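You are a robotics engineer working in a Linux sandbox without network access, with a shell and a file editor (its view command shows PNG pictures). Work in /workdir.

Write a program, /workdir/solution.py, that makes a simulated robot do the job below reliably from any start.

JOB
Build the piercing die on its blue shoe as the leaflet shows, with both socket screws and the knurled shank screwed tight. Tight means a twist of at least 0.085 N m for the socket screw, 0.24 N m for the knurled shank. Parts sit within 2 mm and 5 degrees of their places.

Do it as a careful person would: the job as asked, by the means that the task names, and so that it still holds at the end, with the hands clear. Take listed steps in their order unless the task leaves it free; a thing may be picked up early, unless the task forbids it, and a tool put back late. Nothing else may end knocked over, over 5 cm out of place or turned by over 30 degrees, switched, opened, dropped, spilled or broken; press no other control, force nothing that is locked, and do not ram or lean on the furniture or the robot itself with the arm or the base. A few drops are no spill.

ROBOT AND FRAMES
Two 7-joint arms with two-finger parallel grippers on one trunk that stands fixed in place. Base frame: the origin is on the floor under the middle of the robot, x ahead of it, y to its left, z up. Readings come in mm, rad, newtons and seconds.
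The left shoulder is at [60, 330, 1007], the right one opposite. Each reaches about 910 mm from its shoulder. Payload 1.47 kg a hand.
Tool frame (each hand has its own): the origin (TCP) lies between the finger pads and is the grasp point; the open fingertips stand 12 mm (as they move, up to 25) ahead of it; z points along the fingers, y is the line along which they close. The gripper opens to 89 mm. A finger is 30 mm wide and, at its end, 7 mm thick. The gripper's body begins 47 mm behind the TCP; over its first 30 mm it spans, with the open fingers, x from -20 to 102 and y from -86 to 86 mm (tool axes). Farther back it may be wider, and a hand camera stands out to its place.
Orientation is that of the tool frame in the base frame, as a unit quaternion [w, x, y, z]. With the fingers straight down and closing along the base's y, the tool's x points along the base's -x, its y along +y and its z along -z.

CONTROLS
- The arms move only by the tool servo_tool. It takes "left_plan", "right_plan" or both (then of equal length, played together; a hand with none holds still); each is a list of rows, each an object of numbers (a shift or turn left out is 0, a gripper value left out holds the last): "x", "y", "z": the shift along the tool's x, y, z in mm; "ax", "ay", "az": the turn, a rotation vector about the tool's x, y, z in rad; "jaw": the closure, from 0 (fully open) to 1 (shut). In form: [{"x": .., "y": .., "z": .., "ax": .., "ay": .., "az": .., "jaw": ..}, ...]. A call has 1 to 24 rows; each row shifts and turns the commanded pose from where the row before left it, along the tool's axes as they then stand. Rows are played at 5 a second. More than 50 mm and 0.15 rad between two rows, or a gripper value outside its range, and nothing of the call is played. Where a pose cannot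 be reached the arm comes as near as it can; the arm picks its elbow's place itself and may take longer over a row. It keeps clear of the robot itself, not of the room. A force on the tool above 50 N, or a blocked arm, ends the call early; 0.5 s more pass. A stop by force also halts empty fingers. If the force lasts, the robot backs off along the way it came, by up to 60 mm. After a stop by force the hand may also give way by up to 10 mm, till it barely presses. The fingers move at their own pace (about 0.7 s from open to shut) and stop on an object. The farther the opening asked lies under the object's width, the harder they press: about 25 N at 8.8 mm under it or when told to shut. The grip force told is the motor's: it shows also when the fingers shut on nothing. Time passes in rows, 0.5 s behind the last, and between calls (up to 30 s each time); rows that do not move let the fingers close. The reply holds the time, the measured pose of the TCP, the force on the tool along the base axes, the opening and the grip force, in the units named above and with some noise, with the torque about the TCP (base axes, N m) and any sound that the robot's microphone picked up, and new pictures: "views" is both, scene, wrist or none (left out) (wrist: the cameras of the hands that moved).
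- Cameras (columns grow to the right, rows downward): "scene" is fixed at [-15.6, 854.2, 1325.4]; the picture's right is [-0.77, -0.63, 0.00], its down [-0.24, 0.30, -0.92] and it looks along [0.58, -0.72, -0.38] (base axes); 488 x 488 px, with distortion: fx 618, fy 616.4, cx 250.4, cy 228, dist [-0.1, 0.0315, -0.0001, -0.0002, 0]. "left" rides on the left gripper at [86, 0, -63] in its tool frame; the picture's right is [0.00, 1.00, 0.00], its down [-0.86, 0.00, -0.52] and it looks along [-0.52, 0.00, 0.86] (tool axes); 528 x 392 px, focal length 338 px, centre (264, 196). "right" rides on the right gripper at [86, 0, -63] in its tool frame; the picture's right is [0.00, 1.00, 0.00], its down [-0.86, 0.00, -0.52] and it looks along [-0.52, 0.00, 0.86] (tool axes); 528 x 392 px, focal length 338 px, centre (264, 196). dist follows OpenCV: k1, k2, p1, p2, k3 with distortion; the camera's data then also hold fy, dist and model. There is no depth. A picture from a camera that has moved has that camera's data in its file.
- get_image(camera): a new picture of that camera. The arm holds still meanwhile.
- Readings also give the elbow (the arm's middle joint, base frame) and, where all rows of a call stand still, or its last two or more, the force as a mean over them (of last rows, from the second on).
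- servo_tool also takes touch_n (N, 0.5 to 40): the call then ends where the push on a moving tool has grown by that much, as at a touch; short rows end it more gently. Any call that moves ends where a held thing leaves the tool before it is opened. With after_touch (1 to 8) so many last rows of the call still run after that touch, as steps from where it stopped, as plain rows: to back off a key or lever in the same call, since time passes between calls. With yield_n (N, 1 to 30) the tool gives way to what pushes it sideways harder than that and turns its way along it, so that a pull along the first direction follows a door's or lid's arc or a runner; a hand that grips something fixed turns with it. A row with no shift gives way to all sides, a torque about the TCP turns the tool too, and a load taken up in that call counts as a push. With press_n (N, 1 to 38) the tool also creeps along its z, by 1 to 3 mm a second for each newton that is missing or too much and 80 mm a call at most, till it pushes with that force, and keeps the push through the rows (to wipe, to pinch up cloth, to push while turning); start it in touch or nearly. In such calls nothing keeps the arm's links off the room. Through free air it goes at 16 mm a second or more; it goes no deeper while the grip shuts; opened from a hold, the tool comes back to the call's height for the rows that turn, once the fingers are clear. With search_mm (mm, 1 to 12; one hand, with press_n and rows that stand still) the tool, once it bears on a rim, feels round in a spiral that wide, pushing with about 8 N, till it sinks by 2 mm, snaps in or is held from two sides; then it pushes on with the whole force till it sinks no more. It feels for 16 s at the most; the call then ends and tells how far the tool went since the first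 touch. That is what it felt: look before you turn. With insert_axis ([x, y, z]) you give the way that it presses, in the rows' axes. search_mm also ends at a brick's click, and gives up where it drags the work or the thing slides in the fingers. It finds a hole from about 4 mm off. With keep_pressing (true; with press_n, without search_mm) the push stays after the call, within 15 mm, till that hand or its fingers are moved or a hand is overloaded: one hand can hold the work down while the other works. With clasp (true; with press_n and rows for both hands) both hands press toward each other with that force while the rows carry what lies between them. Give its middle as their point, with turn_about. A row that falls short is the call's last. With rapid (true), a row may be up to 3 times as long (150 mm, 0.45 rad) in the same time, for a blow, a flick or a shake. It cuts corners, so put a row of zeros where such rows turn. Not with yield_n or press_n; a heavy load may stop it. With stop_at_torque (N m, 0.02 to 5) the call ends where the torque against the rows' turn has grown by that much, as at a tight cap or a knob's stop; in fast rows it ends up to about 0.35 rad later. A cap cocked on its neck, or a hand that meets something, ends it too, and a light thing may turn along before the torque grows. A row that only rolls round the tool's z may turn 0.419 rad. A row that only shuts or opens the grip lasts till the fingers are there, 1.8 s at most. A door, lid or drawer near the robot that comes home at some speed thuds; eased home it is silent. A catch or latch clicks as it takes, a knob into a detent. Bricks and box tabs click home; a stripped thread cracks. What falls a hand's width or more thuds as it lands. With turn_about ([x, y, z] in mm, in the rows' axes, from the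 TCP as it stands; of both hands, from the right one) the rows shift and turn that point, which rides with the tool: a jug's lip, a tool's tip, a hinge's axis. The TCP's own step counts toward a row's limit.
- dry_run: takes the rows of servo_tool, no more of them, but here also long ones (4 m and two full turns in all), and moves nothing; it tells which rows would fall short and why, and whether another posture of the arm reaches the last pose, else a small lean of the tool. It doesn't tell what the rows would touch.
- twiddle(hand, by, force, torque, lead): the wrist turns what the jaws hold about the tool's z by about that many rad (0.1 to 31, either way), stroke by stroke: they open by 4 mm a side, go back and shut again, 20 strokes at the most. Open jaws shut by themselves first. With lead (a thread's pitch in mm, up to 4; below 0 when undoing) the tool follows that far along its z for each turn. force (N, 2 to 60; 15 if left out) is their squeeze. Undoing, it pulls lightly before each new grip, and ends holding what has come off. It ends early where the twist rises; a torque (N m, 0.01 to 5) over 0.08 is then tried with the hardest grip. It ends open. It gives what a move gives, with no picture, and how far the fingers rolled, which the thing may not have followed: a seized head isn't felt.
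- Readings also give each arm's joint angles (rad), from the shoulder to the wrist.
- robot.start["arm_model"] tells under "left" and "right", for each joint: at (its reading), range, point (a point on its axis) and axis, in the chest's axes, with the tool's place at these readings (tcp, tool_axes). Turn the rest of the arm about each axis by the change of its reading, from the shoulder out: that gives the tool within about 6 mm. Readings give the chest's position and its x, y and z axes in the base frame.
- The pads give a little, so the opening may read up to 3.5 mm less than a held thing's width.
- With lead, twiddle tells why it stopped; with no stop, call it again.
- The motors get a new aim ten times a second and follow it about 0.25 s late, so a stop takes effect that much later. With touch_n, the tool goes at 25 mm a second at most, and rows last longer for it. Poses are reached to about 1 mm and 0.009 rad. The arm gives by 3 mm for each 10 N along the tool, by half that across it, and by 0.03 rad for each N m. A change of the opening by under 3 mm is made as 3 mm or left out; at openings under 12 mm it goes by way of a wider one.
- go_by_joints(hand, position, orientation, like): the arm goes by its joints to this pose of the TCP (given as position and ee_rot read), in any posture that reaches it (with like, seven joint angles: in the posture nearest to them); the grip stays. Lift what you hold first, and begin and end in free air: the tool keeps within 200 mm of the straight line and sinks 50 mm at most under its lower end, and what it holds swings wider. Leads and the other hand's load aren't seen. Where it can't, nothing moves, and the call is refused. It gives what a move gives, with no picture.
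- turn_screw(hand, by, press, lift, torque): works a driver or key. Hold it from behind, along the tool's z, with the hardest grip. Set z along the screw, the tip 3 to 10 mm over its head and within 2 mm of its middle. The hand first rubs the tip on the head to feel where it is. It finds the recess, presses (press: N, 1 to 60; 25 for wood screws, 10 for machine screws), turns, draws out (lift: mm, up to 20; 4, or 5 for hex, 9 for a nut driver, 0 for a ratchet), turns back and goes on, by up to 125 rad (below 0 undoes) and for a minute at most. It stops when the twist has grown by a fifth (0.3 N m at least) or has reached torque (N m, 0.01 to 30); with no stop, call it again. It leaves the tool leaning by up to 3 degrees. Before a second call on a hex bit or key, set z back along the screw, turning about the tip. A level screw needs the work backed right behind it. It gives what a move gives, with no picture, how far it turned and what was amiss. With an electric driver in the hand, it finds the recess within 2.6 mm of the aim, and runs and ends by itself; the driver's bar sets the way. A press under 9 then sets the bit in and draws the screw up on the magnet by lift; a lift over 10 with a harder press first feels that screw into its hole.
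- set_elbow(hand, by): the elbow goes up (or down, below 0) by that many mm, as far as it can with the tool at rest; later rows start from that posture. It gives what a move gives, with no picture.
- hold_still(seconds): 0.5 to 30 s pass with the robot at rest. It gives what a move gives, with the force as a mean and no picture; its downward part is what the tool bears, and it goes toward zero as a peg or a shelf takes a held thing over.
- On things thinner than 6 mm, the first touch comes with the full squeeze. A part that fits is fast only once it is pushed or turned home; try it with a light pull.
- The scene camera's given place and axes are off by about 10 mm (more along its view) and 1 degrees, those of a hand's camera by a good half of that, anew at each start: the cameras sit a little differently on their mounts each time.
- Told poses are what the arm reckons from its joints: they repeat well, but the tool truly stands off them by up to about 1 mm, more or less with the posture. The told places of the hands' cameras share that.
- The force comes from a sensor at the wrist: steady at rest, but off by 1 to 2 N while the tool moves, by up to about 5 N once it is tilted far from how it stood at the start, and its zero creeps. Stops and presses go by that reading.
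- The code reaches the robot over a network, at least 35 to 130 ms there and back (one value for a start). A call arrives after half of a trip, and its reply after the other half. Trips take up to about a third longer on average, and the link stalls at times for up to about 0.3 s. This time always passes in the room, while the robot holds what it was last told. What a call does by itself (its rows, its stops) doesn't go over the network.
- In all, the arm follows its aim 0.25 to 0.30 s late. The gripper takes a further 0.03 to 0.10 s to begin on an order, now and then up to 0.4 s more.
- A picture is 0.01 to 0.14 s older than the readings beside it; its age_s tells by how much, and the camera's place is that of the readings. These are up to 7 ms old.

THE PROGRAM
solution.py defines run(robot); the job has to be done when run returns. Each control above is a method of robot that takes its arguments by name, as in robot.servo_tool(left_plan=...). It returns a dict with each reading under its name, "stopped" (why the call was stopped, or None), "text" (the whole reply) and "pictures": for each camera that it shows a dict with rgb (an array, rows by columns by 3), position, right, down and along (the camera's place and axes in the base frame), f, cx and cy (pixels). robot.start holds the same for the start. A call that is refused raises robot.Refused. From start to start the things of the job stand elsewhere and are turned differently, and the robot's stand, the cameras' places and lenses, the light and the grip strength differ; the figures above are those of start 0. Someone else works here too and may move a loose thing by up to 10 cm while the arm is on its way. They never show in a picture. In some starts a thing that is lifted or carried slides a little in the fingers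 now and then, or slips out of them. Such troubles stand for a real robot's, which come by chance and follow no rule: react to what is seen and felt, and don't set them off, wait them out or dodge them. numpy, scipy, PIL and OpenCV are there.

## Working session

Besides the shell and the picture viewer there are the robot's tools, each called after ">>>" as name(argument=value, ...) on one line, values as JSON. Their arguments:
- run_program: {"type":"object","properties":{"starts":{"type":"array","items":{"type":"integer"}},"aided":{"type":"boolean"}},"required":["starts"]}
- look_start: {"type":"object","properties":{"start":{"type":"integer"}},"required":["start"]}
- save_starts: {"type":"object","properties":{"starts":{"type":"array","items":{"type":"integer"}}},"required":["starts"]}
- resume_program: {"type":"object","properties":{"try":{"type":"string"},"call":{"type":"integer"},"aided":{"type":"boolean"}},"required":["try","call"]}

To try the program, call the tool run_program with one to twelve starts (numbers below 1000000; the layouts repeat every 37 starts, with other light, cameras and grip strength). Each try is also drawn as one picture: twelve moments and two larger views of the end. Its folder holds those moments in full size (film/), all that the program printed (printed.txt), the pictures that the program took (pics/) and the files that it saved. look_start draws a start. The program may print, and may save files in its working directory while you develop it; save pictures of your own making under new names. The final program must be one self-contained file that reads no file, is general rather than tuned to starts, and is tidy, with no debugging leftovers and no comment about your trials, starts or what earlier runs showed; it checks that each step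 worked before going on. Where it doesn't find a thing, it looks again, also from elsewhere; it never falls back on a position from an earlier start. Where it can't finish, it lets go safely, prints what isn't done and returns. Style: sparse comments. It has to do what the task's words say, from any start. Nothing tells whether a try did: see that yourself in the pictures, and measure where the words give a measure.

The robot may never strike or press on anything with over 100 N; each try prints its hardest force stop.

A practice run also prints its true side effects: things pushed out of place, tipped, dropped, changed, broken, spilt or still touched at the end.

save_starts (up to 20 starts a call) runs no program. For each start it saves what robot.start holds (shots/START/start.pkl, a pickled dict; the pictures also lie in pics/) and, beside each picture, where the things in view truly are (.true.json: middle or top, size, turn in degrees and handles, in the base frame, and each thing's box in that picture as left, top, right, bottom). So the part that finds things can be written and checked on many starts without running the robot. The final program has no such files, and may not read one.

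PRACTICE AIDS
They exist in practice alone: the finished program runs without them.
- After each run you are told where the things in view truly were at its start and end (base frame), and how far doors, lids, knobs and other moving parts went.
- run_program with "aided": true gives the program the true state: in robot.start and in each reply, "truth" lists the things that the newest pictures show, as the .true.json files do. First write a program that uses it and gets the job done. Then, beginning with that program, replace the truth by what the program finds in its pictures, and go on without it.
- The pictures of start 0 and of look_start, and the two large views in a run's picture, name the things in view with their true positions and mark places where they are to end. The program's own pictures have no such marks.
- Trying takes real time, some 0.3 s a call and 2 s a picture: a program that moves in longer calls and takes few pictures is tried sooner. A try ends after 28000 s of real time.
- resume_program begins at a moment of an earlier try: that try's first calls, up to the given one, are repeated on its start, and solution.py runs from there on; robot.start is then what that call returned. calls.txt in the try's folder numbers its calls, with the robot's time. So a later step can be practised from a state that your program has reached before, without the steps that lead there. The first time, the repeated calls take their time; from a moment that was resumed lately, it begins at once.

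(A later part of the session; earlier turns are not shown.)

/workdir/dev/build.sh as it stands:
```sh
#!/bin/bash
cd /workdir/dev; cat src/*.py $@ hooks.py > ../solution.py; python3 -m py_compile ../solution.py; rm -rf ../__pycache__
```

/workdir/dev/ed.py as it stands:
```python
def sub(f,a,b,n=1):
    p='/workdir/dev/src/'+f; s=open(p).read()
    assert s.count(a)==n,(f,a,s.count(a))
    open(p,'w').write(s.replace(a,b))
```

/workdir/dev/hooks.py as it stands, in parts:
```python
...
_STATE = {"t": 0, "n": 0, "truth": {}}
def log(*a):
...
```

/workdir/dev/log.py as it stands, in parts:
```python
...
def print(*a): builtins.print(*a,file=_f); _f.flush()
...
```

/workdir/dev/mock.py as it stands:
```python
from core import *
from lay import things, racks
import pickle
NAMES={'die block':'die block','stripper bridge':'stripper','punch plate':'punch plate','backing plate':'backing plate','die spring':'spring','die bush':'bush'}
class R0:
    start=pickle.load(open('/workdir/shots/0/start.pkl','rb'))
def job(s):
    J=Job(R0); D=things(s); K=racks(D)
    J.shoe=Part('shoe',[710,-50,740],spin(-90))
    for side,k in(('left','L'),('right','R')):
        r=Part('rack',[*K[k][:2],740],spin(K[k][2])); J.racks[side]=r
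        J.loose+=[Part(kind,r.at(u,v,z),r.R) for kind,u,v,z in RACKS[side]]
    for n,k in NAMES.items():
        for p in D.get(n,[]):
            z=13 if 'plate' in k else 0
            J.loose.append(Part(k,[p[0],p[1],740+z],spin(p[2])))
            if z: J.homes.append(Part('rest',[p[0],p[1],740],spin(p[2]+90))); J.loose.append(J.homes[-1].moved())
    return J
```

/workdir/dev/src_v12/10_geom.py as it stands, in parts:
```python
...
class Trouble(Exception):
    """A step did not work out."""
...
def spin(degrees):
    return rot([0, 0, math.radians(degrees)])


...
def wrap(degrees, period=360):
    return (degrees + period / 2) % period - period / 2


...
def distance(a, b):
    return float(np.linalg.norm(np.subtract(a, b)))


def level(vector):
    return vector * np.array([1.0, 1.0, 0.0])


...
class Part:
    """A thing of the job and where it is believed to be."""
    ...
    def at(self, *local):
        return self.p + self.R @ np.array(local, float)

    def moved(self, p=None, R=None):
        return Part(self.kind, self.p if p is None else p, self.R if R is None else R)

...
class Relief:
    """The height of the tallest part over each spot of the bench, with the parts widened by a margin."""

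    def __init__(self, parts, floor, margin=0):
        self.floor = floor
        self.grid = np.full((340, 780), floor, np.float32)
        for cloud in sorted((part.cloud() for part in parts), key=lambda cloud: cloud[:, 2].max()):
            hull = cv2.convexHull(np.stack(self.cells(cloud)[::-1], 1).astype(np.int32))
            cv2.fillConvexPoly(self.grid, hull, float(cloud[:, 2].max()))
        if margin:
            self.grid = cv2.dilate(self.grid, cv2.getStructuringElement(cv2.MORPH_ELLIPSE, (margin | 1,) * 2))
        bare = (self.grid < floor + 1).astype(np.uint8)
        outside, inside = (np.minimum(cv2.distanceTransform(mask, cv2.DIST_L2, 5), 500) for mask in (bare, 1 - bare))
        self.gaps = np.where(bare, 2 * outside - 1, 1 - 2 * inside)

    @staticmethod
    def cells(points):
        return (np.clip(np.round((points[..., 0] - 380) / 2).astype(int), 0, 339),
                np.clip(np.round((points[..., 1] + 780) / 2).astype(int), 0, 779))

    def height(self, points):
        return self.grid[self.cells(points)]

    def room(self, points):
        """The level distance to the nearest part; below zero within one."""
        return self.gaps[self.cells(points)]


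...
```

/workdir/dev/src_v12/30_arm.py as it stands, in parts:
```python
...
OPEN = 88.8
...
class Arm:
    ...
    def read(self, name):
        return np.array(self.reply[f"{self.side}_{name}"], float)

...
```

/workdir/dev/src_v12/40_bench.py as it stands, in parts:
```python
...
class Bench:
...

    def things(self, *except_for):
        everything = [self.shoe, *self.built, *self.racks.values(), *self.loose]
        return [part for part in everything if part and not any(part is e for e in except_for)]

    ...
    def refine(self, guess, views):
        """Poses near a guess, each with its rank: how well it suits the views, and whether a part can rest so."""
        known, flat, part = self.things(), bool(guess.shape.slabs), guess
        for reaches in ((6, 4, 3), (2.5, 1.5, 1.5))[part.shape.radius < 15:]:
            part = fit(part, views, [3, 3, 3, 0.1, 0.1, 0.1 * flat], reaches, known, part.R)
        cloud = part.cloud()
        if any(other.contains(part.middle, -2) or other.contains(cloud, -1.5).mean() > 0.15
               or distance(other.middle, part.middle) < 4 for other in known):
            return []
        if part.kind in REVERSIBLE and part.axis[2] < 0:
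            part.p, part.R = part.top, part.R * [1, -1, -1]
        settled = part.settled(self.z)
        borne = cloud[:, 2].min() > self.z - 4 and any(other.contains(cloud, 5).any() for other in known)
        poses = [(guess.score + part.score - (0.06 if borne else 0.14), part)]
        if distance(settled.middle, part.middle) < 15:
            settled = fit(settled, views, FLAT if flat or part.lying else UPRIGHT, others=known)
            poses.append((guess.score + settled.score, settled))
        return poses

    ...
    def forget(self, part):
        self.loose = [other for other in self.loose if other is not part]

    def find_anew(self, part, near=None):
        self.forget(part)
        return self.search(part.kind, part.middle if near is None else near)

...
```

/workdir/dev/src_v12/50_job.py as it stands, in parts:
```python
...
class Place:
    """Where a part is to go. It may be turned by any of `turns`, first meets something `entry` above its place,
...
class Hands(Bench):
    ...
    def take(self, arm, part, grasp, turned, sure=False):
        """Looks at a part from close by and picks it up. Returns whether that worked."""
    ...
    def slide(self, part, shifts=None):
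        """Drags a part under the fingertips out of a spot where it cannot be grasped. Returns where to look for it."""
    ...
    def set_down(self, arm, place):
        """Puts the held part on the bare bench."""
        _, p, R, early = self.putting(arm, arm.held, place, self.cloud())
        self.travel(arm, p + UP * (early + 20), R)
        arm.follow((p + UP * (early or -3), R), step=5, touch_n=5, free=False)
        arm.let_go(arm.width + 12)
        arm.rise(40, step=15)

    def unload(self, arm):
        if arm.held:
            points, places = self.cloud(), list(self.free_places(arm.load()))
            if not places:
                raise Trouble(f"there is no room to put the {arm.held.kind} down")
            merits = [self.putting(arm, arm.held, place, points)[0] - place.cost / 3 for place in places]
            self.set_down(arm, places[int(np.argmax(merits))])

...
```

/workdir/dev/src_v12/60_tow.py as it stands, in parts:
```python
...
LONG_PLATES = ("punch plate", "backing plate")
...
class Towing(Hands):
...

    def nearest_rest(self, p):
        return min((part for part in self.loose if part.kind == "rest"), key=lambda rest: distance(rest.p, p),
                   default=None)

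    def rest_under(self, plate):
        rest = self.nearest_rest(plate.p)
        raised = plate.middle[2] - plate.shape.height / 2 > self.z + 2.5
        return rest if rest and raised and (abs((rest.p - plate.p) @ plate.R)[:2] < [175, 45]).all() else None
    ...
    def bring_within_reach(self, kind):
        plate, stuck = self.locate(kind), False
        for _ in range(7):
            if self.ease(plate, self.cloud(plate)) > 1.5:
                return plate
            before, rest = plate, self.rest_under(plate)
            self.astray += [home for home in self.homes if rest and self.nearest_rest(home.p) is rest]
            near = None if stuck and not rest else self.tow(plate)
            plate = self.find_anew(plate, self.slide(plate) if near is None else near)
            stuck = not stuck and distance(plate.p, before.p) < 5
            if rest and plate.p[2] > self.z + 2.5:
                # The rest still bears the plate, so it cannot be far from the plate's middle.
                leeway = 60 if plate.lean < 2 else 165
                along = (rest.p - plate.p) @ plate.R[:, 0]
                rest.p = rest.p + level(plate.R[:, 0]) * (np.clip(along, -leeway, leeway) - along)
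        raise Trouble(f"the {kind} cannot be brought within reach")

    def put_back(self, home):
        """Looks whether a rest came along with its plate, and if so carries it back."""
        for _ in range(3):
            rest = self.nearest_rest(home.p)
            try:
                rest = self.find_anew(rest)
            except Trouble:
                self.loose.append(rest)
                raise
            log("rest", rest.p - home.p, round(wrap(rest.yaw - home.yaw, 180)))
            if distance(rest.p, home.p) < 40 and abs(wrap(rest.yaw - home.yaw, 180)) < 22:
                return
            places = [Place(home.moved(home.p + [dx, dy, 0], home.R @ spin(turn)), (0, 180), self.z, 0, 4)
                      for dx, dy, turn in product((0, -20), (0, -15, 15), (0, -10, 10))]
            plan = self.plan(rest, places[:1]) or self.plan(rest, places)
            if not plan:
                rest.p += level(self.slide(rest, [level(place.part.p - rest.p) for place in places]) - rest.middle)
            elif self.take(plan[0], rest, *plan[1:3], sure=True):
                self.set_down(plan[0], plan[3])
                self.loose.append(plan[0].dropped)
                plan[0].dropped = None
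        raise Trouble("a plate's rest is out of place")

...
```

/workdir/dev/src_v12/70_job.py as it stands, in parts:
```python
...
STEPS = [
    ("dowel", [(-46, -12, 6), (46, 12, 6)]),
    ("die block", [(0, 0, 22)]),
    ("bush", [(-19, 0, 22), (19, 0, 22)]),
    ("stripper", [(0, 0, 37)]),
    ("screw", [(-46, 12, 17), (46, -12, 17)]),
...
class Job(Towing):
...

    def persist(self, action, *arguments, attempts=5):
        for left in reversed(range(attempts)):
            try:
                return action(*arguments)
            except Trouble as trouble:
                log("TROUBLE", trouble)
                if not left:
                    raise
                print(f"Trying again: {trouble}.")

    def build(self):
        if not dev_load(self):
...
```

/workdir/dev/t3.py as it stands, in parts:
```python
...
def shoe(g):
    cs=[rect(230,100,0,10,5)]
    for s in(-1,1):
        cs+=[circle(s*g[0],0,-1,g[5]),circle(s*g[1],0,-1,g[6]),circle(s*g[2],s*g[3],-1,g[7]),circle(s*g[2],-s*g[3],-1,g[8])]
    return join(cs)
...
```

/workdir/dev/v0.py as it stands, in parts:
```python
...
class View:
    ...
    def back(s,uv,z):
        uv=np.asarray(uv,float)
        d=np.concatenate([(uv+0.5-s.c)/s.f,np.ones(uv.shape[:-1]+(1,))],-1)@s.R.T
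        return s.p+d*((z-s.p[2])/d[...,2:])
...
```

```bash
cd /workdir/dev; python3 - <<'E'
from ed import sub
sub('60_tow.py','''    def nearest_rest(self, p):
        return min((part for part in self.loose if part.kind == "rest"), key=lambda rest: distance(rest.p, p),
                   default=None)

    def rest_under(self, plate):
        rest = self.nearest_rest(plate.p)
''','''    def rests(self):
        return [part for part in self.loose if part.kind == "rest"]

    def home_of(self, rest):
        """A rest is only ever drawn away from the other one, so the nearest home is its own."""
        return min(self.homes, key=lambda home: distance(home.p, rest.p))

    def rest_under(self, plate):
        rest = min(self.rests(), key=lambda rest: distance(rest.p, plate.p), default=None)
''')
sub('60_tow.py','''            self.astray += [home for home in self.homes if rest and self.nearest_rest(home.p) is rest]
''','''            if rest:
                self.astray.append(self.home_of(rest))
''')
s=open('src/60_tow.py').read()
a=s.index('    def put_back')
s=s[:a]+'''    def find_rest(self, home):
        """Looks where the rest that belongs to a home is now."""
        for arm in self.arms:
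            self.unload(arm)
            if arm.dropped:
                self.loose.append(arm.dropped)
                arm.dropped = None
        rest = next((rest for rest in self.rests() if self.home_of(rest) is home), home.moved())
        try:
            return self.find_anew(rest)
        except Trouble:
            self.loose.append(rest)
            raise

    def put_back(self, home):
        """Looks whether a rest came along with its plate, and if so carries it back."""
        places = [Place(home.moved(home.p + [dx, dy, 0], home.R @ spin(turn)), (0, 180), self.z, 0, 4)
                  for dx, dy, turn in product((0, -20), (0, -15, 15), (0, -10, 10))]
        for left in reversed(range(4)):
            rest = self.find_rest(home)
            log("rest", rest.p - home.p, round(wrap(rest.yaw - home.yaw, 180)))
            if distance(rest.p, home.p) < 40 and abs(wrap(rest.yaw - home.yaw, 180)) < 22:
                return
            if not left:
                raise Trouble("a plate's rest is out of place")
            plan = self.plan(rest, places[:1]) or self.plan(rest, places)
            if not plan:
                rest.p += level(self.slide(rest, [level(place.part.p - rest.p) for place in places]) - rest.middle)
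            elif self.take(plan[0], rest, *plan[1:3], sure=True):
                self.set_down(plan[0], plan[3])

    def tidy_rests(self):
        laden = [self.rest_under(part) for part in self.loose if part.kind in LONG_PLATES]
        for home in dict.fromkeys(self.astray):
            if all(self.home_of(rest) is not home for rest in laden if rest):
                try:
                    self.persist(self.put_back, home, attempts=2)
                    self.astray = [other for other in self.astray if other is not home]
                except Trouble as trouble:
                    log("TROUBLE", trouble)
'''
open('src/60_tow.py','w').write(s)
P='''    def persist(self, action, *arguments, attempts=5):
        for left in reversed(range(attempts)):
            try:
                return action(*arguments)
            except Trouble as trouble:
                log("TROUBLE", trouble)
                if not left:
                    raise
                print(f"Trying again: {trouble}.")

'''
sub('70_job.py',P,'')
sub('40_bench.py','''    def things(self, *except_for):''','''    @staticmethod
'''+P.replace('(self, action','(action')+'''    def things(self, *except_for):''')
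E
grep -n "nearest_rest" src/*.py; sed -n 120,200p hooks.py
```

```text
            if "t" in r: _STATE["t"] = r["t"]
            if r.get("truth") is not None: _STATE["truth"] = r["truth"]
            ex = [l for l in r.get("text", "").split("\n") if l and not l.startswith(("stops so far", "t:", "left_", "right_", "chest", "truth")) and "joints allow" not in l and "picture" not in l[:30]]
            if ex and k != "get_image" and "changed by as much" not in ex[0] and "torque grew" not in ex[0]: log("  *", k, " | ".join(ex)[:420])
            return r
        return g
_run = run
def run(robot):
    t0 = _time.time()
    try:
        _run(_Spy(robot))
    except SystemExit:
        pass
    except Exception:
        log(_tb.format_exc()); print(_tb.format_exc()[-600:])
    log("end real", _time.time() - t0, "cpu", _time.process_time())
    _pickle.dump(_REC, open("rec.pkl", "wb"))
```

```bash
cd /workdir/dev; cat > exp7.py <<'E'
MODES = {}
SEED = 3
RESUME = None
def experiment(job):
    """lets the rests come along with their plates, and loses one on the way back"""
    rnd = np.random.default_rng(_STATE["layout"] + SEED)
    pull, set_down = job.pull, job.set_down
    job.pull = lambda arm, poses, on_rest, zero: pull(arm, poses, False, zero)
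    def losing(arm, place):
        if arm.held.kind == "rest" and rnd.random() < 0.4:
            _STATE["inject"] = (arm.side, int(rnd.integers(1, 5)), float(max(0, 1 - (arm.width + 5) / OPEN)))
        try: return set_down(arm, place)
        finally: _STATE["inject"] = None
    job.set_down = losing
    job.persist(job.bring_within_reach, "backing plate", attempts=2); job.tidy_rests()
    for kind, seats in STEPS:
        if kind not in ("pillar", "spring", "punch plate", "backing plate"): continue
        for local in seats:
            job.persist(job.install, Part(kind, job.shoe.at(*local), job.shoe.R))
        if kind in LONG_PLATES: job.tidy_rests()
    log("ASTRAY", len(job.astray))
E
python3 t12.py "[20,26]" 330 2>&1 | tail; ./build.sh exp7.py
```

```text
20 t=863 n=378 sw=0 cpu 11 []
26 t=894 n=392 sw=2 cpu 23 ['PUSH backing plate']
```

>>> run_program(starts=[94,220,221,222,223,224], aided=true)

```text
start 94: the program ran to its end; ended at 622 s after 259 calls; force stops 0; side effects: none; picture: runs/032_start94/film.png
truly, at the start (base frame, mm): die block middle [538.0, 78.0, 747.0], turned -89.0 degrees; stripper bridge middle [584.0, -258.0, 746.0], turned -111.0 degrees; punch plate middle [832.0, 48.0, 758.0], turned -96.0 degrees; backing plate middle [862.0, -207.0, 757.0], turned -101.0 degrees; guide pillar middle [758.0, 231.0, 796.0], turned -91.0 degrees; die spring middle [555.0, -21.0, 765.0], turned -108.0 degrees; steel dowel middle [698.0, 237.0, 768.0], turned -91.0 degrees; die bush middle [694.0, 94.0, 747.0], turned -60.0 degrees; piercing punch middle [675.0, -249.0, 765.0], turned -59.0 degrees; guide pillar middle [757.0, 151.0, 796.0], turned -91.0 degrees; die spring middle [582.0, -141.0, 765.0],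 turned -68.0 degrees; steel dowel middle [698.0, 192.0, 768.0], turned -91.0 degrees; die bush middle [636.0, -154.0, 747.0], turned -92.0 degrees; piercing punch middle [699.0, -288.0, 765.0], turned -59.0 degrees; socket screw middle [722.0, -326.0, 765.0], turned -59.0 degrees; socket screw middle [773.0, -295.0, 765.0], turned -59.0 degrees
truly, at the end (base frame, mm): die block middle [538.0, 78.0, 747.0], turned -89.0 degrees; stripper bridge middle [584.0, -258.0, 746.0], turned -111.0 degrees; punch plate middle [710.0, -50.0, 817.0], turned -90.0 degrees; backing plate middle [710.0, -50.0, 826.0], turned -90.0 degrees; guide pillar middle [710.0, 35.0, 796.0], turned -90.0 degrees; die spring middle [710.0, 35.0, 787.0], turned -108.0 degrees; steel dowel middle [698.0, 237.0, 768.0], turned -91.0 degrees; die bush middle [694.0, 94.0, 747.0], turned -60.0 degrees; piercing punch middle [675.0, -249.0, 765.0], turned -59.0 degrees; guide pillar middle [710.0, -135.0, 796.0], turned -105.0 degrees; die spring middle [710.0, -135.0, 787.0], turned -68.0 degrees; steel dowel middle [698.0, 192.0, 768.0], turned -91.0 degrees; die bush middle [636.0, -154.0, 747.0], turned -92.0 degrees; piercing punch middle [699.0, -288.0, 765.0], turned -59.0 degrees; socket screw middle [722.0, -326.0, 765.0], turned -59.0 degrees; socket screw middle [773.0, -295.0, 765.0], turned -59.0 degrees
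Trying again: the rest was not found.
Trying again: the rest was not found.

start 220: the program ran to its end; ended at 672 s after 276 calls; force stops 0; side effects: none; picture: runs/032_start220/film.png
truly, at the start (base frame, mm): die block middle [572.0, 212.0, 747.0], turned -61.0 degrees; stripper bridge middle [564.0, -259.0, 746.0], turned -121.0 degrees; punch plate middle [827.0, 76.0, 758.0], turned -104.0 degrees; backing plate middle [849.0, -211.0, 757.0], turned -87.0 degrees; guide pillar middle [732.0, 258.0, 796.0], turned -97.0 degrees; die spring middle [709.0, 113.0, 765.0], turned -97.0 degrees; steel dowel middle [673.0, 270.0, 768.0], turned -97.0 degrees; die bush middle [628.0, 69.0, 747.0], turned -89.0 degrees; piercing punch middle [690.0, -273.0, 765.0], turned -74.0 degrees; guide pillar middle [722.0, 178.0, 796.0], turned -97.0 degrees; die spring middle [600.0, -154.0, 765.0], turned -59.0 degrees; steel dowel middle [668.0, 225.0, 768.0], turned -97.0 degrees; die bush middle [557.0, -121.0, 747.0], turned -100.0 degrees; piercing punch middle [702.0, -316.0, 765.0], turned -74.0 degrees; socket screw middle [715.0, -360.0, 765.0], turned -74.0 degrees; socket screw middle [773.0, -343.0, 765.0], turned -74.0 degrees
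truly, at the end (base frame, mm): die block middle [572.0, 212.0, 747.0], turned -61.0 degrees; stripper bridge middle [564.0, -259.0, 746.0], turned -121.0 degrees; punch plate middle [708.0, -51.0, 817.0], turned -91.0 degrees; backing plate middle [708.0, -51.0, 826.0], turned -91.0 degrees; guide pillar middle [709.0, 34.0, 796.0], turned -89.0 degrees; die spring middle [710.0, 34.0, 787.0], turned -98.0 degrees; steel dowel middle [673.0, 270.0, 768.0], turned -97.0 degrees; die bush middle [628.0, 69.0, 747.0], turned -89.0 degrees; piercing punch middle [690.0, -273.0, 765.0], turned -74.0 degrees; guide pillar middle [707.0, -136.0, 796.0], turned -116.0 degrees; die spring middle [708.0, -135.0, 787.0], turned -60.0 degrees; steel dowel middle [667.0, 225.0, 768.0], turned -97.0 degrees; die bush middle [557.0, -121.0, 747.0], turned -100.0 degrees; piercing punch middle [702.0, -316.0, 765.0], turned -74.0 degrees; socket screw middle [715.0, -360.0, 765.0], turned -74.0 degrees; socket screw middle [773.0, -343.0, 765.0], turned -74.0 degrees
Trying again: the rest was not found.
Trying again: the rest was not found.

start 221: the program ran to its end; ended at 385 s after 157 calls; force stops 0; side effects: none; picture: runs/032_start221/film.png
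truly, at the start (base frame, mm): die block middle [571.0, 151.0, 747.0], turned -90.0 degrees; stripper bridge middle [540.0, -269.0, 746.0], turned -98.0 degrees; punch plate middle [840.0, 122.0, 758.0], turned -89.0 degrees; backing plate middle [831.0, -174.0, 757.0], turned -87.0 degrees; guide pillar middle [750.0, 233.0, 796.0], turned -103.0 degrees; die spring middle [553.0, -11.0, 765.0], turned -73.0 degrees; steel dowel middle [693.0, 251.0, 768.0], turned -103.0 degrees; die bush middle [634.0, -100.0, 747.0], turned -60.0 degrees; piercing punch middle [662.0, -250.0, 765.0], turned -97.0 degrees; guide pillar middle [732.0, 155.0, 796.0], turned -103.0 degrees; die spring middle [627.0, -163.0, 765.0], turned -58.0 degrees; steel dowel middle [682.0, 208.0, 768.0], turned -103.0 degrees; die bush middle [569.0, -57.0, 747.0], turned -103.0 degrees; piercing punch middle [657.0, -294.0, 765.0], turned -97.0 degrees; socket screw middle [652.0, -339.0, 765.0], turned -97.0 degrees; socket screw middle [711.0, -346.0, 765.0], turned -97.0 degrees
truly, at the end (base frame, mm): die block middle [571.0, 151.0, 747.0], turned -90.0 degrees; stripper bridge middle [540.0, -269.0, 746.0], turned -98.0 degrees; punch plate middle [710.0, -50.0, 817.0], turned -90.0 degrees; backing plate middle [710.0, -50.0, 826.0], turned -90.0 degrees; guide pillar middle [710.0, 35.0, 796.0], turned -105.0 degrees; die spring middle [709.0, -135.0, 787.0], turned -73.0 degrees; steel dowel middle [693.0, 251.0, 768.0], turned -103.0 degrees; die bush middle [634.0, -100.0, 747.0], turned -60.0 degrees; piercing punch middle [662.0, -250.0, 765.0], turned -97.0 degrees; guide pillar middle [710.0, -135.0, 796.0], turned -120.0 degrees; die spring middle [710.0, 35.0, 787.0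], turned -58.0 degrees; steel dowel middle [682.0, 208.0, 768.0], turned -103.0 degrees; die bush middle [569.0, -57.0, 747.0], turned -103.0 degrees; piercing punch middle [657.0, -294.0, 765.0], turned -97.0 degrees; socket screw middle [652.0, -339.0, 765.0], turned -97.0 degrees; socket screw middle [711.0, -346.0, 765.0], turned -97.0 degrees
Trying again: the punch plate slipped out of the fingers.

start 222: the program ran to its end; ended at 413 s after 161 calls; force stops 0; side effects: none; picture: runs/032_start222/film.png
truly, at the start (base frame, mm): die block middle [599.0, 185.0, 747.0], turned -87.0 degrees; stripper bridge middle [587.0, -290.0, 746.0], turned -79.0 degrees; punch plate middle [878.0, 71.0, 758.0], turned -90.0 degrees; backing plate middle [829.0, -160.0, 757.0], turned -83.0 degrees; guide pillar middle [751.0, 244.0, 796.0], turned -82.0 degrees; die spring middle [524.0, -46.0, 765.0], turned -101.0 degrees; steel dowel middle [691.0, 241.0, 768.0], turned -82.0 degrees; die bush middle [692.0, 97.0, 747.0], turned -115.0 degrees; piercing punch middle [689.0, -232.0, 765.0], turned -91.0 degrees; guide pillar middle [762.0, 165.0, 796.0], turned -82.0 degrees; die spring middle [631.0, -176.0, 765.0], turned -86.0 degrees; steel dowel middle [697.0, 196.0, 768.0], turned -82.0 degrees; die bush middle [598.0, -32.0, 747.0], turned -113.0 degrees; piercing punch middle [688.0, -277.0, 765.0], turned -91.0 degrees; socket screw middle [688.0, -322.0, 765.0], turned -91.0 degrees; socket screw middle [748.0, -323.0, 765.0], turned -91.0 degrees
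truly, at the end (base frame, mm): die block middle [599.0, 185.0, 747.0], turned -87.0 degrees; stripper bridge middle [587.0, -290.0, 746.0], turned -79.0 degrees; punch plate middle [711.0, -49.0, 817.0], turned -90.0 degrees; backing plate middle [711.0, -49.0, 826.0], turned -90.0 degrees; guide pillar middle [711.0, 35.0, 796.0], turned -105.0 degrees; die spring middle [710.0, 36.0, 787.0], turned -102.0 degrees; steel dowel middle [691.0, 241.0, 768.0], turned -82.0 degrees; die bush middle [692.0, 97.0, 747.0], turned -115.0 degrees; piercing punch middle [689.0, -232.0, 765.0], turned -91.0 degrees; guide pillar middle [711.0, -135.0, 796.0], turned -105.0 degrees; die spring middle [710.0, -134.0, 787.0], turned -87.0 degrees; steel dowel middle [697.0, 196.0, 768.0], turned -82.0 degrees; die bush middle [598.0, -32.0, 747.0], turned -113.0 degrees; piercing punch middle [688.0, -277.0, 765.0], turned -91.0 degrees; socket screw middle [688.0, -322.0, 765.0], turned -91.0 degrees; socket screw middle [748.0, -323.0, 765.0], turned -91.0 degrees
Trying again: the rest slipped out of the fingers.

start 223: the program ran to its end; ended at 357 s after 137 calls; force stops 0; side effects: none; picture: runs/032_start223/film.png
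truly, at the start (base frame, mm): die block middle [560.0, 190.0, 747.0], turned -107.0 degrees; stripper bridge middle [567.0, -252.0, 746.0], turned -69.0 degrees; punch plate middle [842.0, 78.0, 758.0], turned -95.0 degrees; backing plate middle [879.0, -156.0, 757.0], turned -94.0 degrees; guide pillar middle [738.0, 193.0, 796.0], turned -102.0 degrees; die spring middle [551.0, -53.0, 765.0], turned -90.0 degrees; steel dowel middle [680.0, 211.0, 768.0], turned -102.0 degrees; die bush middle [612.0, 5.0, 747.0], turned -105.0 degrees; piercing punch middle [682.0, -242.0, 765.0], turned -75.0 degrees; guide pillar middle [721.0, 115.0, 796.0], turned -102.0 degrees; die spring middle [599.0, -132.0, 765.0], turned -107.0 degrees; steel dowel middle [671.0, 167.0, 768.0], turned -102.0 degrees; die bush middle [628.0, -39.0, 747.0], turned -82.0 degrees; piercing punch middle [693.0, -285.0, 765.0], turned -75.0 degrees; socket screw middle [705.0, -329.0, 765.0], turned -75.0 degrees; socket screw middle [763.0, -314.0, 765.0], turned -75.0 degrees
truly, at the end (base frame, mm): die block middle [560.0, 190.0, 747.0], turned -107.0 degrees; stripper bridge middle [567.0, -252.0, 746.0], turned -69.0 degrees; punch plate middle [710.0, -50.0, 817.0], turned -90.0 degrees; backing plate middle [710.0, -50.0, 826.0], turned -90.0 degrees; guide pillar middle [710.0, 35.0, 796.0], turned -105.0 degrees; die spring middle [710.0, 36.0, 787.0], turned -89.0 degrees; steel dowel middle [680.0, 211.0, 768.0], turned -102.0 degrees; die bush middle [612.0, 5.0, 747.0], turned -105.0 degrees; piercing punch middle [682.0, -242.0, 765.0], turned -75.0 degrees; guide pillar middle [710.0, -135.0, 796.0], turned -120.0 degrees; die spring middle [710.0, -135.0, 787.0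], turned -107.0 degrees; steel dowel middle [671.0, 167.0, 768.0], turned -102.0 degrees; die bush middle [628.0, -39.0, 747.0], turned -82.0 degrees; piercing punch middle [693.0, -285.0, 765.0], turned -75.0 degrees; socket screw middle [705.0, -329.0, 765.0], turned -75.0 degrees; socket screw middle [763.0, -314.0, 765.0], turned -75.0 degrees

start 224: the program ran to its end; ended at 314 s after 121 calls; force stops 0; side effects: none; picture: runs/032_start224/film.png
truly, at the start (base frame, mm): die block middle [588.0, 187.0, 747.0], turned -80.0 degrees; stripper bridge middle [598.0, -313.0, 746.0], turned -93.0 degrees; punch plate middle [874.0, 59.0, 758.0], turned -91.0 degrees; backing plate middle [836.0, -220.0, 757.0], turned -79.0 degrees; guide pillar middle [750.0, 236.0, 796.0], turned -92.0 degrees; die spring middle [615.0, 43.0, 765.0], turned -57.0 degrees; steel dowel middle [690.0, 243.0, 768.0], turned -92.0 degrees; die bush middle [620.0, -31.0, 747.0], turned -60.0 degrees; piercing punch middle [666.0, -261.0, 765.0], turned -92.0 degrees; guide pillar middle [748.0, 156.0, 796.0], turned -92.0 degrees; die spring middle [549.0, -149.0, 765.0], turned -61.0 degrees; steel dowel middle [689.0, 198.0, 768.0], turned -92.0 degrees; die bush middle [657.0, -192.0, 747.0], turned -101.0 degrees; piercing punch middle [665.0, -306.0, 765.0], turned -92.0 degrees; socket screw middle [663.0, -351.0, 765.0], turned -92.0 degrees; socket screw middle [723.0, -353.0, 765.0], turned -92.0 degrees
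truly, at the end (base frame, mm): die block middle [588.0, 187.0, 747.0], turned -80.0 degrees; stripper bridge middle [598.0, -313.0, 746.0], turned -93.0 degrees; punch plate middle [710.0, -49.0, 817.0], turned -90.0 degrees; backing plate middle [710.0, -49.0, 826.0], turned -90.0 degrees; guide pillar middle [710.0, 35.0, 796.0], turned -90.0 degrees; die spring middle [710.0, 35.0, 787.0], turned -56.0 degrees; steel dowel middle [690.0, 243.0, 768.0], turned -92.0 degrees; die bush middle [620.0, -31.0, 747.0], turned -60.0 degrees; piercing punch middle [665.0, -260.0, 765.0], turned -93.0 degrees; guide pillar middle [710.0, -135.0, 796.0], turned -105.0 degrees; die spring middle [710.0, -135.0, 787.0], turned -61.0 degrees; steel dowel middle [689.0, 198.0, 768.0], turned -92.0 degrees; die bush middle [657.0, -192.0, 747.0], turned -101.0 degrees; piercing punch middle [663.0, -305.0, 765.0], turned -93.0 degrees; socket screw middle [661.0, -350.0, 765.0], turned -93.0 degrees; socket screw middle [721.0, -353.0, 765.0], turned -93.0 degrees
```

```bash
cd /workdir/runs; for s in 94 220 221 222 223 224; do echo "== $s"; grep -E "rest|tow |ASTRAY|DROP|TROUBLE|found backing|found punch p|limit|blocked" 032_start$s/log.txt | grep -v -E "spot |sits" | cut -c1-150 | head -48; done
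```

```text
== 94
  18    54 tow backing plate 1 10 31 27 [ 765.27 -462.96  739.52] -125 
  29   102 found backing plate [ 771.67 -467.9   755.83] [-0.07  0.07  1.  ] -129.2 T[[772,-468,757,-129,0]] 
  48   142 TROUBLE the rest was not found 
  65   184 TROUBLE the rest was not found 
  65   184 TROUBLE the rest was not found 
 115   288 tow punch plate 1 10 43 -2 [783.7  421.93 739.52] 119 
 126   320 found punch plate [764.47 414.07 744.52] [0. 0. 1.] -74.7 T[[764,414,745,-75,0]] 
 157   390   guess rest [835.82  55.63 746.02] [0. 0. 1.] 1.23 0.72 
 157   390   guess rest [836.48  55.96 742.92] [ 0.   -0.06  1.  ] 1.11 0.74 
 161   402   guess rest [835.66  55.36 746.02] [0. 0. 1.] 1.24 0.75 
 161   402   guess rest [835.84  56.12 744.08] [-0.   -0.07  1.  ] 1.02 0.67 
 161   402 found rest [835.66  55.36 746.02] [0. 0. 1.] -3.8 T[] 
 161   402 rest [-25.34 262.15   0.  ] 7 
 161   402 plan rest none 
 161   402 plan rest none 
 161   402 slide rest no room 
 181   444 TROUBLE the rest was not found 
 200   489 TROUBLE the rest was not found 
 200   489 TROUBLE the rest was not found 
 204   504   guess rest [835.95  55.51 746.02] [0. 0. 1.] 1.28 0.78 
 204   504   guess rest [835.96  55.57 746.38] [0.02 0.01 1.  ] 1.23 0.78 
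 204   504 found rest [835.95  55.51 746.02] [0. 0. 1.] -3.8 T[] 
 204   504 rest [3.44 7.38 0.  ] 2 
 241   581   guess rest [ 778.92 -455.97  746.02] [0. 0. 1.] 1.22 0.72 
 241   581   guess rest [ 778.57 -455.57  747.89] [-0.01 -0.02  1.  ] 1.12 0.76 
 244   590   guess rest [ 778.64 -455.93  746.02] [0. 0. 1.] 1.24 0.72 
 244   590   guess rest [ 778.18 -456.8   745.71] [0.04 0.05 1.  ] 1.0 0.62 
 244   590 found rest [ 778.64 -455.93  746.02] [0. 0. 1.] -38.6 T[] 
 244   590 rest [ -82.36 -249.13    0.  ] -28 
 244   590 plan rest right 35 -39 0.0 10.7 6.6 
 245   593 seen rest [-0.28  0.51  0.  ] -0.03 score 0.71 #131
 256   615   guess rest [ 863.83 -204.09  746.02] [0. 0. 1.] 1.2 0.71 
 256   615   guess rest [ 864.29 -204.5   744.03] [0.01 0.06 1.  ] 0.98 0.62 
 256   615 found rest [ 863.83 -204.09  746.02] [0. 0. 1.] -10.5 T[] 
 256   615 rest [2.83 2.71 0.  ] 0 
 256   615 ASTRAY 0 
== 220
  18    55 tow backing plate -1 9.0 4 3 [ 849.54 -240.89  752.84] -87 
  27    96 found backing plate [ 849.99 -238.82  755.89] [0.01 0.01 1.  ] -87.6 T[[850,-239,757,-87,0]] 
  27    96 tow backing plate 1 8.6 34 36 [ 754.5  -508.88  739.84] -126 
  37   130 found backing plate [ 762.23 -517.57  755.08] [-0.07  0.08  0.99] -133.2 T[[762,-518,757,-133,0]] 
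  56   172 TROUBLE the rest was not found 
  73   216 TROUBLE the rest was not found 
  73   216 TROUBLE the rest was not found 
 129   338 tow punch plate 1 10 34 0 [785.28 358.95 739.84] 115 
 139   367 found punch plate [773.33 355.46 744.84] [0. 0. 1.] -73.1 T[[773,355,745,-73,0]] 
 172   438   guess rest [832.69  83.85 746.34] [0. 0. 1.] 1.17 0.74 
 172   438   guess rest [833.01  85.26 746.4 ] [0.02 0.05 1.  ] 1.12 0.74 
 176   449   guess rest [832.69  83.75 746.34] [0. 0. 1.] 1.26 0.76 
 176   449   guess rest [833.    83.96 743.59] [-0.02 -0.06  1.  ] 1.09 0.73 
 176   449 found rest [832.69  83.75 746.34] [0. 0. 1.] -10.8 T[] 
 176   449 rest [-15.34 294.68   0.  ] -14 
 176   449 plan rest none 
 176   449 plan rest none 
 176   449 slide rest no room 
 196   493 TROUBLE the rest was not found 
 217   541 TROUBLE the rest was not found 
 217   541 TROUBLE the rest was not found 
 221   557   guess rest [832.58  83.52 746.34] [0. 0. 1.] 1.21 0.72 
 221   557   guess rest [833.22  85.08 742.79] [-0.01  0.    1.  ] 1.11 0.67 
 221   557 found rest [832.58  83.52 746.34] [0. 0. 1.] -10.8 T[] 
 221   557 rest [5.53 7.9  0.  ] 3 
 258   630   guess rest [ 769.33 -511.19  746.34] [0. 0. 1.] 1.24 0.7 
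 258   630   guess rest [ 769.14 -510.97  747.54] [-0.    0.02  1.  ] 1.1 0.7 
 261   641   guess rest [ 769.29 -511.23  746.34] [0. 0. 1.] 1.23 0.74 
 261   641   guess rest [ 769.54 -510.91  745.46] [0.   0.01 1.  ] 1.11 0.76 
 261   641 found rest [ 769.29 -511.23  746.34] [0. 0. 1.] -42.7 T[] 
 261   641 rest [ -78.74 -300.3     0.  ] -46 
 261   641 plan rest right 25 -43 2.1 10.7 7.6 
 262   644 seen rest [-0.34  0.5   0.  ] 0.01 score 0.66 #137
 273   665   guess rest [ 849.54 -216.11  746.34] [0. 0. 1.] 1.23 0.74 
 273   665   guess rest [ 849.53 -216.1   747.35] [0.02 0.02 1.  ] 1.07 0.72 
 273   665 found rest [ 849.54 -216.11  746.34] [0. 0. 1.] -177.1 T[] 
 273   665 rest [ 1.5  -5.18  0.  ] 0 
 273   665 ASTRAY 0 
== 221
  18    57 tow backing plate 1 10 31 53 [ 761.97 -443.98  740.09] -116 
  29   106 found backing plate [ 758.11 -441.08  744.09] [0. 0. 1.] -112.2 T[[756,-441,744,-113,0]] 
  32   115   guess rest [ 830.17 -210.84  746.59] [0. 0. 1.] 1.05 0.52 
  32   115   guess rest [ 830.18 -210.83  746.59] [0. 0. 1.] 1.05 0.52 
  32   115   guess rest [ 830.18 -210.84  746.59] [0. 0. 1.] 1.04 0.51 
  32   115   guess rest [ 830.18 -210.72  746.59] [0. 0. 1.] 1.04 0.51 
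  32   115 found rest [ 830.17 -210.84  746.59] [0. 0. 1.] 179.6 T[] 
  32   115 rest [ -2.06 -36.64   0.  ] -4 
  85   216 tow punch plate 1 10 31 3 [787.66 387.93 740.09] 115 
  95   244 found punch plate [773.94 382.81 758.01] [-0.01  0.01  1.  ] -74.0 T[[774,384,758,-74,0]] 
 101   259 TROUBLE the punch plate slipped out of the fingers 
 104   266 found punch plate [774.68 383.29 758.07] [-0.01  0.01  1.  ] -74.1 T[[775,385,758,-74,0]] 
 120   303   guess rest [775.52 378.24 746.59] [0. 0. 1.] 1.15 0.67 
 120   303   guess rest [775.54 378.19 746.88] [0.01 0.02 1.  ] 1.02 0.68 
 120   303 found rest [775.52 378.24 746.59] [0. 0. 1.] -164.1 T[] 
 120   303 rest [-64.47 258.73   0.  ] 15 
 120   303 plan rest left 35 16 0.0 10.9 10.9 
 121   306 seen rest [-0.2   0.57  0.  ] -0.17 score 0.71 #38
 132   328   guess rest [840.05 117.51 746.59] [0. 0. 1.] 1.28 0.77 
 132   328   guess rest [840.07 117.62 747.32] [ 0.02 -0.01  1.  ] 1.11 0.75 
 132   328 found rest [840.05 117.51 746.59] [0. 0. 1.] -178.9 T[] 
 132   328 rest [ 0.06 -2.    0.  ] 0 
 154   377 ASTRAY 0 
== 222
  18    54 tow backing plate -1 9.8 4 18 [ 831.86 -190.85  752.34] -83 
  27    96 found backing plate [ 833.7  -188.13  756.23] [0.02 0.01 1.  ] -82.6 T[[834,-189,757,-83,0]] 
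  27    96 tow backing plate 1 8.4 34 52 [ 762.1  -482.94  739.34] -118 
  37   133 found backing plate [ 753.19 -477.39  743.34] [0. 0. 1.] -110.4 T[[753,-478,744,-111,0]] 
  40   143   guess rest [ 830.75 -205.06  745.84] [0. 0. 1.] 1.17 0.65 
  40   143   guess rest [ 830.84 -205.    744.91] [ 0.01 -0.02  1.  ] 1.05 0.66 
  40   143 found rest [ 830.75 -205.06  745.84] [0. 0. 1.] -174.5 T[] 
  40   143 rest [  2.4 -44.    0. ] -1 
  40   143 plan rest right 35 5 0.0 10.9 10.9 
  41   146 seen rest [ 0.34 -2.38  0.  ] 0.0 score 0.8 #11
  45   153 DROP row 1 [817.9, -145.9, 846.5] None 
  46   154 TROUBLE the rest slipped out of the fingers 
  49   160   guess rest [ 831.37 -203.41  745.84] [0. 0. 1.] 1.19 0.72 
  49   160   guess rest [ 831.52 -203.05  744.93] [0.01 0.01 1.  ] 1.08 0.75 
  49   160 found rest [ 831.37 -203.41  745.84] [0. 0. 1.] -2.7 T[] 
  49   160 rest [  3.02 -42.35   0.  ] -9 
  49   160 plan rest right 35 -3 0.0 10.9 10.9 
  50   163 seen rest [-0.12  1.39  0.  ] 0.02 score 0.67 #15
  61   184   guess rest [ 829.82 -165.99  745.84] [0. 0. 1.] 1.19 0.73 
  61   184   guess rest [ 829.88 -165.93  746.13] [0.02 0.01 1.  ] 1.04 0.73 
  61   184 found rest [ 829.82 -165.99  745.84] [0. 0. 1.] -173.2 T[] 
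  61   184 rest [ 1.47 -4.94  0.  ] 0 
 107   279 tow punch plate 1 10 28 0 [813.39 298.07 739.34] 120 
 117   307 found punch plate [790.95 287.61 744.34] [0. 0. 1.] -76.3 T[[789,288,745,-76,0]] 
 117   307 tow punch plate 1 4.0 13 3 [762.55 404.2  739.34] 104 
 126   334 found punch plate [762.57 407.15 744.34] [0. 0. 1.] -75.5 T[[761,408,745,-76,0]] 
 144   375   guess rest [875.71  85.53 745.84] [0. 0. 1.] 1.3 0.73 
 144   375   guess rest [875.53  85.97 747.76] [ 0.02 -0.01  1.  ] 1.15 0.73 
 144   375 found rest [875.71  85.53 745.84] [0. 0. 1.] -175.5 T[] 
 144   375 rest [-3.93 15.56  0.  ] 4 
 158   405 ASTRAY 0 
== 223
  18    53 tow backing plate -1 6.7 4 17 [ 877.45 -185.47  753.24] -93 
  27    95 found backing plate [ 877.47 -186.57  758.13] [-0.12  0.01  0.99] -94.1 T[[877,-188,757,-94,0]] 
  27    95 tow backing plate 1 10 28 40 [ 796.01 -409.54  740.24] -124 
  37   128 found backing plate [ 788.19 -402.24  745.82] [-0.06  0.04  1.  ] -116.0 T[[787,-403,744,-116,0]] 
  40   139   guess rest [ 879.86 -173.88  746.74] [0. 0. 1.] 1.23 0.59 
  40   139   guess rest [ 879.37 -173.39  748.78] [-0.   -0.01  1.  ] 1.19 0.7 
  40   139 found rest [ 879.86 -173.88  746.74] [0. 0. 1.] -4.9 T[] 
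  40   139 rest [  0.59 -18.35   0.  ] -1 
  87   233 tow punch plate 1 10 28 0 [797.19 311.61 740.24] 114 
  97   263 found punch plate [778.88 305.87 745.24] [0. 0. 1.] -78.3 T[[779,306,745,-78,0]] 
 115   302   guess rest [843.53  81.91 746.74] [0. 0. 1.] 1.22 0.74 
 115   302   guess rest [843.58  82.18 747.62] [0.03 0.01 1.  ] 1.06 0.72 
 115   302 found rest [843.53  81.91 746.74] [0. 0. 1.] -3.4 T[] 
 115   302 rest [2.05 3.66 0.  ] 2 
 134   349 ASTRAY 0 
== 224
  18    54 tow backing plate 1 10 28 38 [ 768.45 -441.74  738.99] -118 
  29   102 found backing plate [ 750.61 -433.41  742.99] [0. 0. 1.] -103.8 T[[751,-434,744,-104,0]] 
  32   112   guess rest [ 834.78 -222.43  745.49] [0. 0. 1.] 1.21 0.68 
  32   112   guess rest [ 834.87 -222.13  742.87] [-0.01 -0.01  1.  ] 1.01 0.62 
  32   112 found rest [ 834.78 -222.43  745.49] [0. 0. 1.] -168.6 T[] 
  32   112 rest [ 0.64 -2.99  0.  ] 0 
  79   207 tow punch plate 1 10 34 -1 [789.72 366.59 738.99] 112 
  89   236 found punch plate [773.9  365.26 743.99] [0. 0. 1.] -78.2 T[[775,365,745,-78,0]] 
 104   275   guess rest [871.44  70.94 745.49] [0. 0. 1.] 1.24 0.71 
 104   275   guess rest [871.52  70.87 746.29] [0.01 0.01 1.  ] 1.08 0.69 
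 104   275 found rest [871.44  70.94 745.49] [0. 0. 1.] -179.0 T[] 
 104   275 rest [-1.25 12.13  0.  ] 2 
 118   306 ASTRAY 0 
```

```bash
cd /workdir/dev; python3 - <<'E'
from ed import sub
sub('60_tow.py','''                leeway = 60 if plate.lean < 2 else 165
                along = (rest.p - plate.p) @ plate.R[:, 0]
                rest.p = rest.p + level(plate.R[:, 0]) * (np.clip(along, -leeway, leeway) - along)
''','''                leeway, axes = np.array([60 if plate.lean < 2 else 165, 30, 0]), spin(plate.yaw)
                offset = level(rest.p - plate.p) @ axes
                if (abs(offset) > leeway).any():
                    rest.p = rest.p + axes @ (np.clip(offset, -leeway, leeway) - offset)
                    rest.R = spin(plate.yaw + 90)
''')
sub('60_tow.py','''        try:
            return self.find_anew(rest)
        except Trouble:
''','''        try:
            found = self.find_anew(rest)
            if self.home_of(found) is not home:
                self.forget(found)
                raise Trouble("the rest was not found")
            return found
        except Trouble:
''')
sub('40_bench.py','''               or distance(other.middle, part.middle) < 4 for other in known):
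''','''               or distance(other.middle, part.middle) < (40 if flat and other.kind == part.kind else 4)
               for other in known):
''')
E
python3 t12.py "[20,26]" 330 2>&1 | tail; ./build.sh exp7.py
```

```text
20 t=863 n=378 sw=0 cpu 13 []
26 t=894 n=392 sw=2 cpu 27 ['PUSH backing plate']
```

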